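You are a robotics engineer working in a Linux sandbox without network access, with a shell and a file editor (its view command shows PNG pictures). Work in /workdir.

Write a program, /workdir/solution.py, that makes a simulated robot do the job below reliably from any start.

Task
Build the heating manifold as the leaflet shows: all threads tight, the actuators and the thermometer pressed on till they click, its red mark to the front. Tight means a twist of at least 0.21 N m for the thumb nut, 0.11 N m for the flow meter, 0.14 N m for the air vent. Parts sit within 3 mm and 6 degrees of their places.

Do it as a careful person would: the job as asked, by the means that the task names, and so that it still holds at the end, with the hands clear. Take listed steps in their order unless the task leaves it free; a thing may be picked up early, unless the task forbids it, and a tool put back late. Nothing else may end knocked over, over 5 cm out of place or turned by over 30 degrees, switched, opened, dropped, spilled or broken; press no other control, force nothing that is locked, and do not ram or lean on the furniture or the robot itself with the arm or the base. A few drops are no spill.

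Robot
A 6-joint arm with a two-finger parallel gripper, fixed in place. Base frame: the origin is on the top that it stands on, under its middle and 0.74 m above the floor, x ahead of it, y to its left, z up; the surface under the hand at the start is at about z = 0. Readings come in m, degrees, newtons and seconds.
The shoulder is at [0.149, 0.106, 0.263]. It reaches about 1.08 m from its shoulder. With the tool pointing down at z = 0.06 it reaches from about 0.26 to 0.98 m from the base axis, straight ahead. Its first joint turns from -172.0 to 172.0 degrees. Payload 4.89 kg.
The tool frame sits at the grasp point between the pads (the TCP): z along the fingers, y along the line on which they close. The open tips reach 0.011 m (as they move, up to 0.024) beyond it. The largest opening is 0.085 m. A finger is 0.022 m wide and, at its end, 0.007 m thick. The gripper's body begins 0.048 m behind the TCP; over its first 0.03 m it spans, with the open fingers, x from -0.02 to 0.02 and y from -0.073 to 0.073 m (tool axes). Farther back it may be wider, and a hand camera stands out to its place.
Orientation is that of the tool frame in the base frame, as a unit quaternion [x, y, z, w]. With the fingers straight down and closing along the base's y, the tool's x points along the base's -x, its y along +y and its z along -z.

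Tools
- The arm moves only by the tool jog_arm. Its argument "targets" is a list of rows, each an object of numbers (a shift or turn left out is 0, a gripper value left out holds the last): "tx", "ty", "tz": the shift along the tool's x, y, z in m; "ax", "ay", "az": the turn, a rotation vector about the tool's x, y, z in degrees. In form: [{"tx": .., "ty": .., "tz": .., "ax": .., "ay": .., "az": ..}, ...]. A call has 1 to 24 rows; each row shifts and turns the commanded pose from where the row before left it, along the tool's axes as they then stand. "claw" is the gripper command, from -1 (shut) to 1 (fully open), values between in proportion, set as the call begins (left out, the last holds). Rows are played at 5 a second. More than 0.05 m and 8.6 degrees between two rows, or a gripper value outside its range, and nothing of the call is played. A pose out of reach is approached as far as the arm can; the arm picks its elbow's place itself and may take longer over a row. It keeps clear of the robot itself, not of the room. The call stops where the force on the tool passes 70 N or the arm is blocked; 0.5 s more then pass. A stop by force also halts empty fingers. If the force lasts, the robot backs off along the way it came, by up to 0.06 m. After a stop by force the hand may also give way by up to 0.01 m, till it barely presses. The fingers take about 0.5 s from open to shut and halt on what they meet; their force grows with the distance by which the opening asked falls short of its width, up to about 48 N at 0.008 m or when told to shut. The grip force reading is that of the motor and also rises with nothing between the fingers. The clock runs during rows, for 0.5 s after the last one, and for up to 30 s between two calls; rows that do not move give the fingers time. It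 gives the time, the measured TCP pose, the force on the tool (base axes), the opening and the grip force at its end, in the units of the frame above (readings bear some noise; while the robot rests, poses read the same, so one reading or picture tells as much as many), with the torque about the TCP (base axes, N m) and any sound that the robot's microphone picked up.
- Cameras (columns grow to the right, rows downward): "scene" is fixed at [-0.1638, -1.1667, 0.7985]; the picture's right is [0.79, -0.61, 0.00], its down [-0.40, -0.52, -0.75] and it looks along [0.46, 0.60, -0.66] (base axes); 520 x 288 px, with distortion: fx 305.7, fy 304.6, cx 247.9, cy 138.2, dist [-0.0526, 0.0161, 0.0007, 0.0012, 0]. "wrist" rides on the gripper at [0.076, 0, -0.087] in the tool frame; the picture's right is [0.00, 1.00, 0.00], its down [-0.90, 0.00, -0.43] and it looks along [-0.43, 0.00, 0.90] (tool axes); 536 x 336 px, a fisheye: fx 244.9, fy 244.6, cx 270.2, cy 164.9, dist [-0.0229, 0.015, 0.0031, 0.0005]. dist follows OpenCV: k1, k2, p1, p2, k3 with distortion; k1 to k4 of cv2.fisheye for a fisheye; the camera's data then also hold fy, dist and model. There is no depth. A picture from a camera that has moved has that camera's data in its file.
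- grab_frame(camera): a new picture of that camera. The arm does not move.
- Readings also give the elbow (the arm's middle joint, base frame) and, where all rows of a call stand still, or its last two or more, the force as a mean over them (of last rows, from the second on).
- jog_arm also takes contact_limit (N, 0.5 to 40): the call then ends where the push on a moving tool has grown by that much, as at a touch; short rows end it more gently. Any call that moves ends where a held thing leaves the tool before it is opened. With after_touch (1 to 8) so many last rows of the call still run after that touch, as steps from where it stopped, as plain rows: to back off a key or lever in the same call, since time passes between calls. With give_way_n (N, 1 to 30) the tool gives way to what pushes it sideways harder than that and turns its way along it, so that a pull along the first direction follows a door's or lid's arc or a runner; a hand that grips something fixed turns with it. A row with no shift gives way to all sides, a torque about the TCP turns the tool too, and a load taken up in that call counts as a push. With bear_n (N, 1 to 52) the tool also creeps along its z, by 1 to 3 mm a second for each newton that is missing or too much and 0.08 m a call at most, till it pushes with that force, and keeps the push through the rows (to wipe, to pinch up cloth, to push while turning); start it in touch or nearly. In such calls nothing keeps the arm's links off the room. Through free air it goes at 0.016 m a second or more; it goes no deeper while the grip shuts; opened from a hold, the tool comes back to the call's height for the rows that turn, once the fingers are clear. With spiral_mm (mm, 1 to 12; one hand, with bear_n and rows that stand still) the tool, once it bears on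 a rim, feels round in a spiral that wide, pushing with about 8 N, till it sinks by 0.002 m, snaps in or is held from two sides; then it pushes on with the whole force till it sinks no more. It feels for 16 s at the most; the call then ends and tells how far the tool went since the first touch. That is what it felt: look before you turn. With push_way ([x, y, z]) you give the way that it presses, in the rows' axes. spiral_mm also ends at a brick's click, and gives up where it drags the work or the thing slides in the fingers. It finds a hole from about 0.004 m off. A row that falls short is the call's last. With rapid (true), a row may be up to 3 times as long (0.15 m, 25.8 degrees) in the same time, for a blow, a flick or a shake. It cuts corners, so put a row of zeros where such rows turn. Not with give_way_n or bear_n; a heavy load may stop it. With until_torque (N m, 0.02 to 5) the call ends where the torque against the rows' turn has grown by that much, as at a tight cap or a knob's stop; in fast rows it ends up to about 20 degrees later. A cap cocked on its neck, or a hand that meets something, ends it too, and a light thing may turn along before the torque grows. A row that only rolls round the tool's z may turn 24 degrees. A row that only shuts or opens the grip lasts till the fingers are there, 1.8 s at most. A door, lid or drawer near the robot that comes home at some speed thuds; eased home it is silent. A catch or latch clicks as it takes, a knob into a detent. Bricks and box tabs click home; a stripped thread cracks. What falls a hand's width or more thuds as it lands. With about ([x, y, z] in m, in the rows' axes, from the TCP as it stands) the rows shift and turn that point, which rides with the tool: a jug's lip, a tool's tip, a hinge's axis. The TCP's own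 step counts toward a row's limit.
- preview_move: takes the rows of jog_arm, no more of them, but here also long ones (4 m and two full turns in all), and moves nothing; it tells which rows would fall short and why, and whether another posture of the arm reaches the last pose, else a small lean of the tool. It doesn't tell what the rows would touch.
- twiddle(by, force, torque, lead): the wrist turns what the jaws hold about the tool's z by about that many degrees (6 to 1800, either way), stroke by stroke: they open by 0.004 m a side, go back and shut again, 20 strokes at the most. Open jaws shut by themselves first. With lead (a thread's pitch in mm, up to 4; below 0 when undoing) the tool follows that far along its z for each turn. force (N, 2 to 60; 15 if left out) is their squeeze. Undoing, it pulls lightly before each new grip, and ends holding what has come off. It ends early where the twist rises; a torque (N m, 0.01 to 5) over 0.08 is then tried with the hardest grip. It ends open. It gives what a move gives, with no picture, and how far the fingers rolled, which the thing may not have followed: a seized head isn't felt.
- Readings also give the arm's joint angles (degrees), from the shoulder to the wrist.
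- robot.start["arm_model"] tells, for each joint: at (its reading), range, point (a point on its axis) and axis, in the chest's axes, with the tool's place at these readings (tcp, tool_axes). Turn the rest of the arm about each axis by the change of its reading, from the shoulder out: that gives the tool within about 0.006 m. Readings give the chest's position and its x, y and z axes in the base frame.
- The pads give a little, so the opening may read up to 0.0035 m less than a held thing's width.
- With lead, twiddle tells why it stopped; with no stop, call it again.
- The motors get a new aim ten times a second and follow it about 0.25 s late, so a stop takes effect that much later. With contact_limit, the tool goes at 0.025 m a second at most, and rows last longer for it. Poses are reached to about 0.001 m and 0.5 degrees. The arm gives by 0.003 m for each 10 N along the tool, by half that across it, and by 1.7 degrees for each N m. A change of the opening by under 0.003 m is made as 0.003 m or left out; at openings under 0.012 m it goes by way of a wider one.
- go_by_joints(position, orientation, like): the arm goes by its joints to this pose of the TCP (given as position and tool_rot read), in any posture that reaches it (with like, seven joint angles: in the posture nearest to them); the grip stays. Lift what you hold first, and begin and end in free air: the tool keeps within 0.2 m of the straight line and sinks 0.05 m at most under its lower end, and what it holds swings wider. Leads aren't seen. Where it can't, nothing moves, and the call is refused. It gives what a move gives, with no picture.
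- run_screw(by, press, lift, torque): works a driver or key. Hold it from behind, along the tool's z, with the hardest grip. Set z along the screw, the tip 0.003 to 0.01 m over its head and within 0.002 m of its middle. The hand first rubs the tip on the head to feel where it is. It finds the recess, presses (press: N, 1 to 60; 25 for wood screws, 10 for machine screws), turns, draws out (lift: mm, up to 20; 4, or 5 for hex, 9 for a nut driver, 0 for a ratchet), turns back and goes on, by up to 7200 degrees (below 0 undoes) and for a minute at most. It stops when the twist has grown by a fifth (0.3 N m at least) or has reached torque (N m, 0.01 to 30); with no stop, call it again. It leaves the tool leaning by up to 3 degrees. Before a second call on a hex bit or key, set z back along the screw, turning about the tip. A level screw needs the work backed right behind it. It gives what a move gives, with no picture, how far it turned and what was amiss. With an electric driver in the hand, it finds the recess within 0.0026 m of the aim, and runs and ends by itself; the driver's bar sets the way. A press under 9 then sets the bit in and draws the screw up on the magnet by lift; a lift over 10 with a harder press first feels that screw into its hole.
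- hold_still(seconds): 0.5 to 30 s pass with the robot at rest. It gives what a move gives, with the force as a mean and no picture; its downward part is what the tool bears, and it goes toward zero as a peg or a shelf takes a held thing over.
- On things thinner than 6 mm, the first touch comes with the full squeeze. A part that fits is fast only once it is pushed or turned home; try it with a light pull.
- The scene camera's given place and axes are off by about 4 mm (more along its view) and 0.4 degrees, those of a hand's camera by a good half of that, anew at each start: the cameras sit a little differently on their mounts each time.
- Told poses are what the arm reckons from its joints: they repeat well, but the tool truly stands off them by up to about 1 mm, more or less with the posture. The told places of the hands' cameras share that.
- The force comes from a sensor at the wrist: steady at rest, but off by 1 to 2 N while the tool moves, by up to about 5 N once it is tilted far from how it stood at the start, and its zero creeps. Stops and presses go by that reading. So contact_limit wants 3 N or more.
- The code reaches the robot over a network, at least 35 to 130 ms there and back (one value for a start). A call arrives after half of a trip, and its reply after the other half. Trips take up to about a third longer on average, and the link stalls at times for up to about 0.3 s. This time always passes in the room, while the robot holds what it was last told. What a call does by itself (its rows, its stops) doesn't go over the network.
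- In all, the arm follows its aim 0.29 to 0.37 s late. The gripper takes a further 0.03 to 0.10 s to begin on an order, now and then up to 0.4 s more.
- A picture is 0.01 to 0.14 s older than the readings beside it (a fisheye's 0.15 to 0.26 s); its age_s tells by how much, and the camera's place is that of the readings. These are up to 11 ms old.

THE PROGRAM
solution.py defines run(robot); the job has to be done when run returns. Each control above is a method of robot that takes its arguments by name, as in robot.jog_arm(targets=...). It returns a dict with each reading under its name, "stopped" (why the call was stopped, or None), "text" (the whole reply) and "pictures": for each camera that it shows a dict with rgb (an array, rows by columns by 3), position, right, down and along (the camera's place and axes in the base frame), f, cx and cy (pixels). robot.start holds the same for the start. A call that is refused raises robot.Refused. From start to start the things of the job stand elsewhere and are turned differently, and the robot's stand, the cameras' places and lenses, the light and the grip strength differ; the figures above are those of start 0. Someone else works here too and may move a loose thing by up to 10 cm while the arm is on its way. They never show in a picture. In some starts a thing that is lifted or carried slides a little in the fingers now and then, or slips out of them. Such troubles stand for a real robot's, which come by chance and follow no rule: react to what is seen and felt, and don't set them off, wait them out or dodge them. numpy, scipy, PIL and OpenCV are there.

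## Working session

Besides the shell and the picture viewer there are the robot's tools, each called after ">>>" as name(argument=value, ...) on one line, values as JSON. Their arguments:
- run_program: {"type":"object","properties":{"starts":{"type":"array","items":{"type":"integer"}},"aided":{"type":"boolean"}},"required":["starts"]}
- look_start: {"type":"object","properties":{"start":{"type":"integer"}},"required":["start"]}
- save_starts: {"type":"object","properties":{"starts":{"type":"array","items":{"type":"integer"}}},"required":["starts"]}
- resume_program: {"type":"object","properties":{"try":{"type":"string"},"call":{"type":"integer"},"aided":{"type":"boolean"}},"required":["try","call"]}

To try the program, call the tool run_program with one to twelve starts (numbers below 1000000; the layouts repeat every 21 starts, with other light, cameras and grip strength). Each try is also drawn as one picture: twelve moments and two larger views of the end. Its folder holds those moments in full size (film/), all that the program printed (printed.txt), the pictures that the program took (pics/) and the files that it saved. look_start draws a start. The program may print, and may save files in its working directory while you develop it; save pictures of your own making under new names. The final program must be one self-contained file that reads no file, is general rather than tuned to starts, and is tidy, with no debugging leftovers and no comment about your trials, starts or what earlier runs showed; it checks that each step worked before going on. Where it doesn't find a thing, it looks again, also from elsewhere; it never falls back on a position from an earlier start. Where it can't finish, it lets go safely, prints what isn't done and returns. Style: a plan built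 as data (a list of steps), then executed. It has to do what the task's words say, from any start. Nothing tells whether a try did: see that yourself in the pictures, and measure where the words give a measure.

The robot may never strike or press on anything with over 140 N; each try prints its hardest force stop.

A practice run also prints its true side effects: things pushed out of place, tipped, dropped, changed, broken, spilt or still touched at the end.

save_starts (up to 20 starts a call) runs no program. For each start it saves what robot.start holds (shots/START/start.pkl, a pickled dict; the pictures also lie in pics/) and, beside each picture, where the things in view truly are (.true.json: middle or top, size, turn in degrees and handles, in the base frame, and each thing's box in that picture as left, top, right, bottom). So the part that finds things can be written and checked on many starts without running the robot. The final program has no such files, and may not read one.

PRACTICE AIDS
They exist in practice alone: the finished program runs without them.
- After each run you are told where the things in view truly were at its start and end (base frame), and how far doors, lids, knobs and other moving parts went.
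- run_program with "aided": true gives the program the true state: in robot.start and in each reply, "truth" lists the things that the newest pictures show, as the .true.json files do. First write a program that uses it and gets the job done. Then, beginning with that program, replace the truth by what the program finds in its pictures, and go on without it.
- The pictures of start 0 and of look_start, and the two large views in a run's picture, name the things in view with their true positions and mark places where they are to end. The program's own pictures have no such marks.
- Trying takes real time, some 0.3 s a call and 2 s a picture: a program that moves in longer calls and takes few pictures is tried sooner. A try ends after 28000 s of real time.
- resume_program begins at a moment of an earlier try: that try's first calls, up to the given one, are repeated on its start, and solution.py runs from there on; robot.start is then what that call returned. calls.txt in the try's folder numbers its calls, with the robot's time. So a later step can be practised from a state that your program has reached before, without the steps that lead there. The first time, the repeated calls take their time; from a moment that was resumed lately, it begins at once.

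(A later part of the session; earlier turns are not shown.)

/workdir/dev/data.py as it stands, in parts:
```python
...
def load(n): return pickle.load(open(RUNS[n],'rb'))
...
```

View /workdir/start0/pics/000_scene.png

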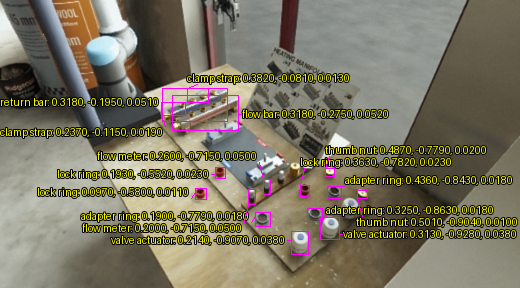

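```bash
cd /workdir && for r in 007 008 009; do echo == $r; cut -c1-420 runs/${r}_start0/printed.txt | grep -v "^over\|^lift\|^down\|^open" | head -60; done; ls runs/009_start0 runs/009_start0/*
```

```text
== 007
grip flow bar [ 328.1 -275.    71.6] yaw 0 F [-0.16, 0.19, 0.42] M [-0.06, 0.25, 0.05] w 36.0 47.7 t 8.3 | 
touch [ 364.5 -520.8   78. ] yaw -90 F [-0.1, -0.1, -5.7] M [-0.01, -0.05, 0.03] w 36.0 47.2 t 17.7 | stopped in row 1: touch
   TRUE flow bar [0.365, -0.51, 0.058] -90.0 0 [0.023, 0.093]
grip return bar [ 327.6 -194.7   71.5] yaw 0 F [-0.21, 0.55, 0.56] M [0.05, -0.36, 0.17] w 36.0 47.0 t 30.0 | 
touch [ 274.9 -520.7   77.8] yaw -90 F [-0.4, -0.4, -6.1] M [0.02, -0.05, 0.01] w 36.0 47.7 t 39.2 | stopped in row 1: touch
   TRUE return bar [0.275, -0.51, 0.057] -90.0 0 [0.023, 0.09]
grip clamp strap [ 283.6 -114.4  124.4] yaw -0 F [0.39, -0.17, -0.79] M [-0.01, 0.07, 0.0] w 0.0 33.4 t 49.8 | 
touch [ 364.7 -405.7  102.6] yaw 0 F [0.2, 0.1, 0.2] M [-0.03, 0.02, 0.02] w 0.0 33.4 t 59.5 | stopped in row 1: touch
   TRUE clamp strap [0.237, -0.115, 0.019] -90.0 0 [0.012, 0.025]
   TRUE clamp strap [0.382, -0.081, 0.013] -64.0 6 [0.0, 0.027]
grip clamp strap [382.4 -80.9  37.6] yaw 26 F [0.1, -0.1, 0.5] M [0.03, 0.03, 0.01] w 24.0 47.5 t 70.5 | 
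touch [ 319.8 -635.8  100.1] yaw -0 F [-0.7, -0.1, 0.1] M [-0.03, 0.02, 0.03] w 24.0 47.4 t 79.7 | stopped in row 1: touch
   TRUE clamp strap [0.237, -0.115, 0.019] -90.0 0 [0.012, 0.025]
   TRUE clamp strap [0.32, -0.635, 0.076] -90.0 0 [0.069, 0.082]
grip thumb nut [ 486.9 -778.6   41.8] yaw -90 F [-0.07, 0.15, -0.08] M [-0.02, 0.01, 0.02] w 28.7 47.3 t 92.0 | 
touch [ 320.1 -404.9  118.7] yaw -90 F [0.1, -0.2, 0.2] M [-0.05, -0.03, 0.04] w 28.7 47.0 t 99.2 | stopped in row 1: touch
spiral [ 320.1 -405.9  118.3] yaw -91 F [-0.58, 1.56, 7.27] M [-0.02, 0.01, -0.01] w 27.2 42.1 t 104.3 | the tool went since the first touch: [0.0002, -0.0011, -0.0004] ; stopped in row 3: it sank and bears again, or is held from two sides; the commanded pose is now the measured one
   TRUE thumb nut [0.501, -0.904, 0.01] -91.0 18 [-0.002, 0.023]
   TRUE thumb nut [0.32, -0.405, 0.097] 111.0 0 [0.089, 0.105]
tw [ 320.3 -406.   117.2] yaw -91 F [0.19, -0.14, -0.46] M [0.02, 0.06, 0.0] w 41.7 0.0 t 132.9 | fingers rolled: 360.0 ; strokes: 4
   TRUE thumb nut [0.501, -0.904, 0.01] -91.0 18 [-0.002, 0.023]
   TRUE thumb nut [0.32, -0.405, 0.096] 111.0 0 [0.088, 0.104]
tw [ 320.3 -406.   114.1] yaw -91 F [0.24, -0.56, -0.66] M [0.09, 0.04, 0.01] w 41.7 0.0 t 182.7 | fingers rolled: 720.0 ; strokes: 6
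   TRUE thumb nut [0.501, -0.904, 0.01] -91.0 18 [-0.002, 0.023]
   TRUE thumb nut [0.32, -0.405, 0.094] 111.0 0 [0.086, 0.102]
== 008
grip flow bar [ 327.5 -275.2   71.3] yaw 0 F [-0.19, 0.73, 0.27] M [-0.07, -0.12, 0.02] w 36.0 47.2 t 8.4 | 
touch [ 365.4 -520.5   77.6] yaw -90 F [-0.3, -0.8, -5.3] M [0.05, -0.02, 0.11] w 36.0 47.7 t 17.6 | stopped in row 1: touch
grip return bar [ 327.4 -194.7   71.6] yaw 0 F [0.16, 0.2, 0.44] M [-0.07, 0.08, 0.02] w 36.0 48.4 t 29.8 | 
touch [ 274.9 -520.7   77.7] yaw -90 F [0.0, 0.2, -5.8] M [-0.09, -0.03, 0.0] w 36.0 48.0 t 39.0 | stopped in row 1: touch
grip clamp strap [382.4 -80.6  38.3] yaw 26 F [-0.26, 0.13, 0.28] M [-0.03, 0.03, -0.01] w 24.0 47.4 t 51.7 | 
touch [ 319.9 -635.6  100.8] yaw -0 F [-0.2, -0.4, -0.1] M [0.02, -0.08, 0.0] w 24.0 47.5 t 60.9 | stopped in row 1: touch
MARK
grip thumb nut [ 487.1 -779.    42.4] yaw -90 F [0.0, -0.35, -0.43] M [0.06, 0.04, 0.01] w 28.7 48.1 t 73.5 | 
touch [ 320.  -635.   119.6] yaw -90 F [0.1, -0.2, 0.2] M [-0.01, 0.01, 0.03] w 28.7 47.2 t 80.7 | stopped in row 1: touch
tw [ 320.2 -635.6  115.5] yaw 130 F [0.17, -0.11, -0.35] M [0.03, 0.0, 0.0] w 43.5 0.2 t 143.7 | fingers rolled: 1040.0 ; strokes: 7
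   TRUE thumb nut [0.501, -0.904, 0.01] -91.0 18 [-0.002, 0.023]
   TRUE thumb nut [0.32, -0.635, 0.094] 152.0 0 [0.086, 0.102]
tw [ 319.7 -635.2  112.5] yaw 130 F [0.08, -0.37, -0.62] M [0.07, 0.0, 0.0] w 41.7 0.1 t 193.9 | fingers rolled: 720.0 ; strokes: 5
   TRUE thumb nut [0.501, -0.904, 0.01] -91.0 18 [-0.002, 0.023]
   TRUE thumb nut [0.32, -0.635, 0.091] 152.0 0 [0.083, 0.099]
grip flow meter [ 199.6 -714.6   65.2] yaw -90 F [0.44, -0.57, 0.0] M [0.07, 0.06, 0.0] w 21.3 48.2 t 205.1 | 
touch [ 364.6 -595.2  131.7] yaw -90 F [0.8, -0.5, -0.3] M [0.06, 0.11, 0.01] w 21.3 47.9 t 211.4 | stopped in row 1: touch
   TRUE flow meter [0.365, -0.595, 0.117] -91.0 0 [0.086, 0.148]
   TRUE flow meter [0.26, -0.715, 0.05] -90.0 0 [0.019, 0.081]
bear [ 364.6 -595.2  131.7] yaw -90 F [0.06, 1.26, 4.78] M [0.11, 0.11, 0.01] w 21.3 47.5 t 212.7 | 
   TRUE flow meter [0.365, -0.595, 0.117] -91.0 0 [0.086, 0.148]
   TRUE flow meter [0.26, -0.715, 0.05] -90.0 0 [0.019, 0.081]
tw [ 364.8 -596.1  130.1] yaw -90 F [0.5, -0.74, -0.72] M [0.12, 0.07, 0.0] w 31.6 0.0 t 240.2 | fingers rolled: 360.0 ; strokes: 4
   TRUE flow meter [0.365, -0.595, 0.115] -90.0 0 [0.084, 0.146]
   TRUE flow meter [0.26, -0.715, 0.05] -90.0 0 [0.019, 0.081]
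tw [ 364.7 -596.1  127.6] yaw -82 F [0.44, -0.71, -0.87] M [0.11, 0.07, -0.01] w 31.6 0.1 t 296.2 | fingers rolled: 703.0 ; strokes: 7 ; stopped: the twist at the wrist rose to the torque asked for
   TRUE flow meter [0.365, -0.595, 0.111] -80.0 0 [0.08, 0.142]
   TRUE flow meter [0.26, -0.715, 0.05] -90.0 0 [0.019, 0.081]
grip air vent [ 380.7 -715.6   74.1] yaw -90 F [0.46, -0.83, -0.7] M [0.12, 0.11, 0.0] w 29.9 47.7 t 304.3 | 
touch [ 274.8 -445.1  140.2] yaw -90 F [0.1, -0.3, -0.5] M [0.1, 0.02, 0.01] w 29.9 48.1 t 311.1 | stopped in row 1: touch
bear [ 274.8 -445.1  140.2] yaw -90 F [-0.11, 0.53, 3.34] M [0.13, 0.03, 0.01] w 29.9 47.8 t 312.4 | 
tw [ 274.8 -445.   135.8] yaw 131 F [0.84, -1.35, -1.23] M [0.22, 0.1, -0.01] w 44.9 0.0 t 375.5 | fingers rolled: 1040.0 ; strokes: 7
== 009
vent [ 275.  -445.2  135.7] yaw -85 F [0.73, -1.44, -0.8] M [0.19, 0.09, 0.01] w 44.9 0.2 t 396.3 | fingers rolled: 29.0 ; strokes: 2 ; stopped: the twist at the wrist rose to the torque asked for
grip thermometer [ 440.4 -714.3   54.4] yaw -90 F [0.58, -1.22, -0.39] M [0.16, 0.06, 0.02] w 39.9 48.2 t 406.4 | 
touch [ 365.3 -444.7  131.2] yaw -90 F [-0.2, -1.1, -0.4] M [0.22, -0.04, -0.01] w 39.9 47.4 t 414.2 | stopped in row 1: touch
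bear [ 365.3 -444.9  128.6] yaw -90 F [-0.38, 1.15, 7.82] M [0.28, 0.15, 0.0] w 39.9 48.2 t 415.9 | 
bear [ 365.3 -444.7  124.6] yaw -90 F [-1.49, 3.15, 14.92] M [0.39, 0.09, 0.0] w 39.9 48.1 t 417.6 | 
bear [ 365.5 -445.9  119.9] yaw -90 F [-2.15, 4.35, 22.39] M [0.2, 0.14, 0.01] w 39.9 47.7 t 419.2 | heard: snap
bear [ 365.3 -446.6  109.8] yaw -90 F [-2.36, 4.31, 31.16] M [0.27, 0.13, 0.02] w 39.6 48.1 t 420.9 | 
grip adapter ring [ 190.1 -779.2   38.3] yaw -90 F [0.27, -0.81, 3.44] M [0.16, 0.05, -0.01] w 38.8 0.0 t 437.8 | 
touch [ 275.4 -594.9   92.8] yaw -90 F [0.2, -0.9, -0.6] M [0.13, 0.02, 0.02] w 38.8 0.0 t 444.6 | 
   TRUE adapter ring [0.191, -0.779, 0.018] -78.0 0 [0.012, 0.024]
   TRUE adapter ring [0.325, -0.863, 0.018] -94.0 0 [0.012, 0.024]
   TRUE adapter ring [0.436, -0.843, 0.018] -141.0 0 [0.012, 0.024]
grip valve actuator [ 213.7 -907.4   60.4] yaw -90 F [0.29, -1.25, 0.3] M [0.22, 0.06, 0.01] w 42.0 47.3 t 457.0 | 
touch [ 274.9 -595.2  130.5] yaw -90 F [0.4, -1.2, -0.1] M [0.18, 0.05, 0.01] w 42.0 47.4 t 466.0 | stopped in row 1: touch
   TRUE valve actuator [0.275, -0.595, 0.108] -12.0 0 [0.083, 0.134]
   TRUE valve actuator [0.313, -0.928, 0.038] -128.0 0 [0.012, 0.063]
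bear [ 275.  -595.4  130.4] yaw -90 F [-0.07, 1.22, 8.49] M [0.3, 0.06, 0.01] w 42.0 46.8 t 467.7 | 
bear [ 275.  -595.6  130.3] yaw -90 F [-0.55, 3.94, 17.61] M [0.42, 0.1, 0.01] w 42.0 47.4 t 469.3 | 
bear [ 274.9 -595.   129.4] yaw -90 F [-0.4, 6.68, 26.63] M [0.41, 0.12, 0.01] w 42.0 48.0 t 471.0 | heard: snap
bear [ 274.9 -596.3  126.5] yaw -90 F [-1.36, 10.05, 38.74] M [0.37, 0.09, -0.03] w 42.0 47.6 t 472.6 | 
   TRUE valve actuator [0.275, -0.595, 0.107] -12.0 0 [0.081, 0.132]
   TRUE valve actuator [0.313, -0.928, 0.038] -128.0 0 [0.012, 0.063]
pull [ 275.  -596.3  126.4] yaw -90 F [-0.8, 5.4, 35.6] M [0.39, -0.03, 0.0] w 42.0 48.6 t 473.5 | 
pull [ 275.  -596.4  126.4] yaw -90 F [-1.0, 4.8, 33.2] M [0.37, -0.06, 0.0] w 42.0 47.5 t 474.4 | 
   TRUE adapter ring [0.191, -0.779, 0.018] -78.0 0 [0.012, 0.024]
   TRUE adapter ring [0.325, -0.863, 0.018] -94.0 0 [0.012, 0.024]
   TRUE adapter ring [0.436, -0.843, 0.018] -141.0 0 [0.012, 0.024]
   TRUE valve actuator [0.275, -0.595, 0.107] -12.0 0 [0.081, 0.132]
   TRUE valve actuator [0.313, -0.928, 0.038] -128.0 0 [0.012, 0.063]
meter 0.17 [ 365.4 -595.5  127.7] yaw -134 F [0.29, -0.93, -0.45] M [0.13, 0.05, 0.01] w 31.6 0.1 t 492.4 | fingers rolled: 1.0 ; strokes: 2 ; stopped: the twist at the wrist rose to the torque asked for
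[-86.0]
meter 0.22 [ 365.7 -595.5  127.8] yaw -145 F [0.59, -1.24, -0.59] M [0.16, 0.06, 0.0] w 31.6 0.1 t 504.3 | fingers rolled: 1.0 ; strokes: 2 ; stopped: the twist at the wrist rose to the torque asked for
[-89.0]
meter 0.28 [ 365.7 -595.4  128. ] yaw -152 F [0.62, -1.33, -0.92] M [0.2, 0.05, -0.01] w 31.6 0.0 t 515.7 | fingers rolled: 1.0 ; strokes: 2 ; stopped: the twist at the wrist rose to the torque asked for
[-89.0]
meter 0.35 [ 366.1 -595.5  128.1] yaw -168 F [0.39, -1.27, -0.75] M [0.17, 0.03, 0.0] w 31.6 0.0 t 527.5 | fingers rolled: 6.0 ; strokes: 2 ; stopped: the twist at the wrist rose to the torque asked for
[-89.0]
meter 0.45 [ 366.2 -596.   128.2] yaw 166 F [0.35, -1.25, -1.17] M [0.16, 0.04, 0.0] w 31.6 0.2 t 540.7 | fingers rolled: 18.0 ; strokes: 2 ; stopped: the twist at the wrist rose to the torque asked for
[-90.0]
STOP [ 293.9 -584.8  136.1] yaw 105 F [1.6, -0.6, 1.6] M [0.18, 0.04, -0.01] w 55.9 0.1 t 545.6 | stops so far: 1, the hardest at 82 N ; stopped in row 3: the force on the tool passed its limit at 82 N (the readings are from after the stop); the commanded pose is now the measured one
grip lock ring [ 292.7 -585.9  137.5] yaw 104 F [0.05, -1.09, 3.99] M [0.19, 0.05, 0.0] w 29.2 0.4 t 550.1 | stops so far: 1, the hardest at 82 N
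touch [ 365.2 -595.4  102.7] yaw -90 F [0.2, -0.5, 0.6] M [0.09, 0.05, 0.01] w 26.4 0.0 t 564.2 | stops so far: 1, the hardest at 82 N ; stopped in row 2: touch
   TRUE lock ring [0.193, -0.552, 0.023] 102.0 0 [0.012, 0.034]
   TRUE lock ring [0.097, -0.58, 0.011] -179.0 0 [0.0, 0.022]
   TRUE lock ring [0.363, -0.782, 0.023] 124.0 0 [0.012, 0.034]
   TRUE lock ring [0.193, -0.552, 0.023] 102.0 0 [0.012, 0.034]
   TRUE lock ring [0.097, -0.58, 0.011] -179.0 0 [0.0, 0.022]
   TRUE lock ring [0.363, -0.782, 0.023] 124.0 0 [0.012, 0.034]
runs/009_start0/calls.txt
runs/009_start0/film.png
runs/009_start0/printed.txt
runs/009_start0/shots.pkl
runs/009_start0/solution.py

runs/009_start0:
calls.txt
film
film.png
pics
printed.txt
shots.pkl
solution.py

runs/009_start0/film:
00_0s.png
01_19s.png
02_30s.png
03_46s.png
04_62s.png
05_73s.png
06_194s.png
07_240s.png
08_375s.png
09_441s.png
10_492s.png
11_567s.png

runs/009_start0/pics:
144_wrist.json
144_wrist.png
150_wrist.json
150_wrist.png
154_wrist.json
154_wrist.png
159_wrist.json
159_wrist.png
161_wrist.json
161_wrist.png
167_wrist.json
167_wrist.png
169_wrist.json
169_wrist.png
175_wrist.json
175_wrist.png
179_wrist.json
179_wrist.png
184_wrist.json
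184_wrist.png
186_wrist.json
186_wrist.png
188_wrist.json
188_wrist.png
195_wrist.json
195_wrist.png
199_wrist.json
199_wrist.png
206_wrist.json
206_wrist.png
208_wrist.json
208_wrist.png
213_wrist.json
213_wrist.png
217_wrist.json
217_wrist.png
219_wrist.json
219_wrist.png
225_wrist.json
225_wrist.png
227_wrist.json
227_wrist.png
229_wrist.json
229_wrist.png
232_wrist.json
232_wrist.png
234_wrist.json
234_wrist.png
240_wrist.json
240_wrist.png
244_wrist.json
244_wrist.png
250_wrist.json
250_wrist.png
252_wrist.json
252_wrist.png
254_wrist.json
254_wrist.png
256_wrist.json
256_wrist.png
```

```bash
cd /workdir && python3 -c "
import pickle
s=pickle.load(open('shots/0/start.pkl','rb'))
print(s['arm_model']); print(s.keys()); print(s['text'][:1500])
"; df -h /workdir /tmp | cat; du -sh runs; cat runs/013_start0/calls.txt | head -5; grep -o "stopped[^|]*" runs/*/printed.txt | cut -d: -f2- | sed 's/row [0-9]*//' | sort | uniq -c | sort -rn | cut -c1-220 | head
```

```text
{'at': [-40.13, -3.99, 0.0, 107.71, 103.9, 89.98, -40.19], 'range': [[-170.0, 170.0], [-95.0, 112.0], [0.0, 0.0], [2.0, 164.0], [-66.0, 273.0], [-170.0, 170.0], [-175.0, 175.0]], 'point': [[0.06, 0.0, 0.0], [0.1489, 0.1055, 0.0], [0.1489, 0.1055, 0.0], [0.0419, 0.0244, 0.424], [0.3331, -0.221, 0.3311], [0.4149, -0.1239, 0.3311], [0.4916, -0.1886, 0.2314]], 'axis': [[0.0, 0.0, 1.0], [0.6445, 0.7646, 0.0], [0.0, 0.0, 0.0], [0.6445, 0.7646, 0.0], [-0.6445, -0.7646, 0.0], [-0.7646, 0.6445, -0.0031], [0.0026, -0.0018, -1.0]], 'slides': [False, False, False, False, False, False, False], 'tcp': [0.492, -0.1888, 0.0893], 'tool_axes': [[-1.0, -0.0011, -0.0026], [-0.0011, 1.0, -0.0018], [0.0026, -0.0018, -1.0]]}
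dict_keys(['stopped', 'text', 'clock', 'position', 'tool_rot', 'force', 'moment', 'opening', 'grip_force', 'joint angles', 'elbow', 'chest position', 'chest axes', 'pictures', 'arm_model'])
clock: 0.0
position: [0.4918, -0.1891, 0.3521]
tool_rot: [-0.001, 1.0, -0.001, 0.001]
force: [0.0, 0.0, 0.0]
moment: [0.0, 0.0, 0.0]
opening: 0.0852
grip_force: 0.1
joint angles: [-40.1, -4.0, 0.0, 107.7, 103.9, 90.0, -40.2]
elbow: [0.0419, 0.024, 0.6872]
chest position: [-0.0, -0.0001, 0.263]
chest axes: [[1.0, 0.0, 0.0], [0.0, 1.0, 0.0], [0.0, 0.0, 1.0]]
Filesystem      Size  Used Avail Use% Mounted on
/dev/vda        252G  1.9G   80G   3% /
/dev/vda        252G  1.9G   80G   3% /
491M	runs
1 2.5 s jog_arm
2 2.5 s preview_move
3 2.5 s preview_move
4 2.6 s preview_move
5 2.6 s preview_move
     20 stopped in : touch
      7 stopped: the twist at the wrist rose to the torque asked for
      3 stopped)
      2 stopped in : the force on the tool changed by as much as was asked; the commanded pose now lies on the row's line, as far along as the tool got
      1 stopped: the jaws are shut, and hold nothing
      1 stopped: the grip shut on nothing
      1 stopped', 'text', 'taken', 'truth', 'pictures'])
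      1 stopped', 'text', 'clock', 'position', 'tool_rot', 'force', 'moment', 'opening', 'grip_force', 'joint angles', 'elbow', "joints allow a turn about the tool's z of", 'chest position', 'chest axes', 'stopped in ', 
      1 stopped in : the force on the tool passed its limit at 82 N (the readings are from after the stop); the commanded pose is now the measured one
      1 stopped in : it sank and bears again, or is held from two sides; the commanded pose is now the measured one
```

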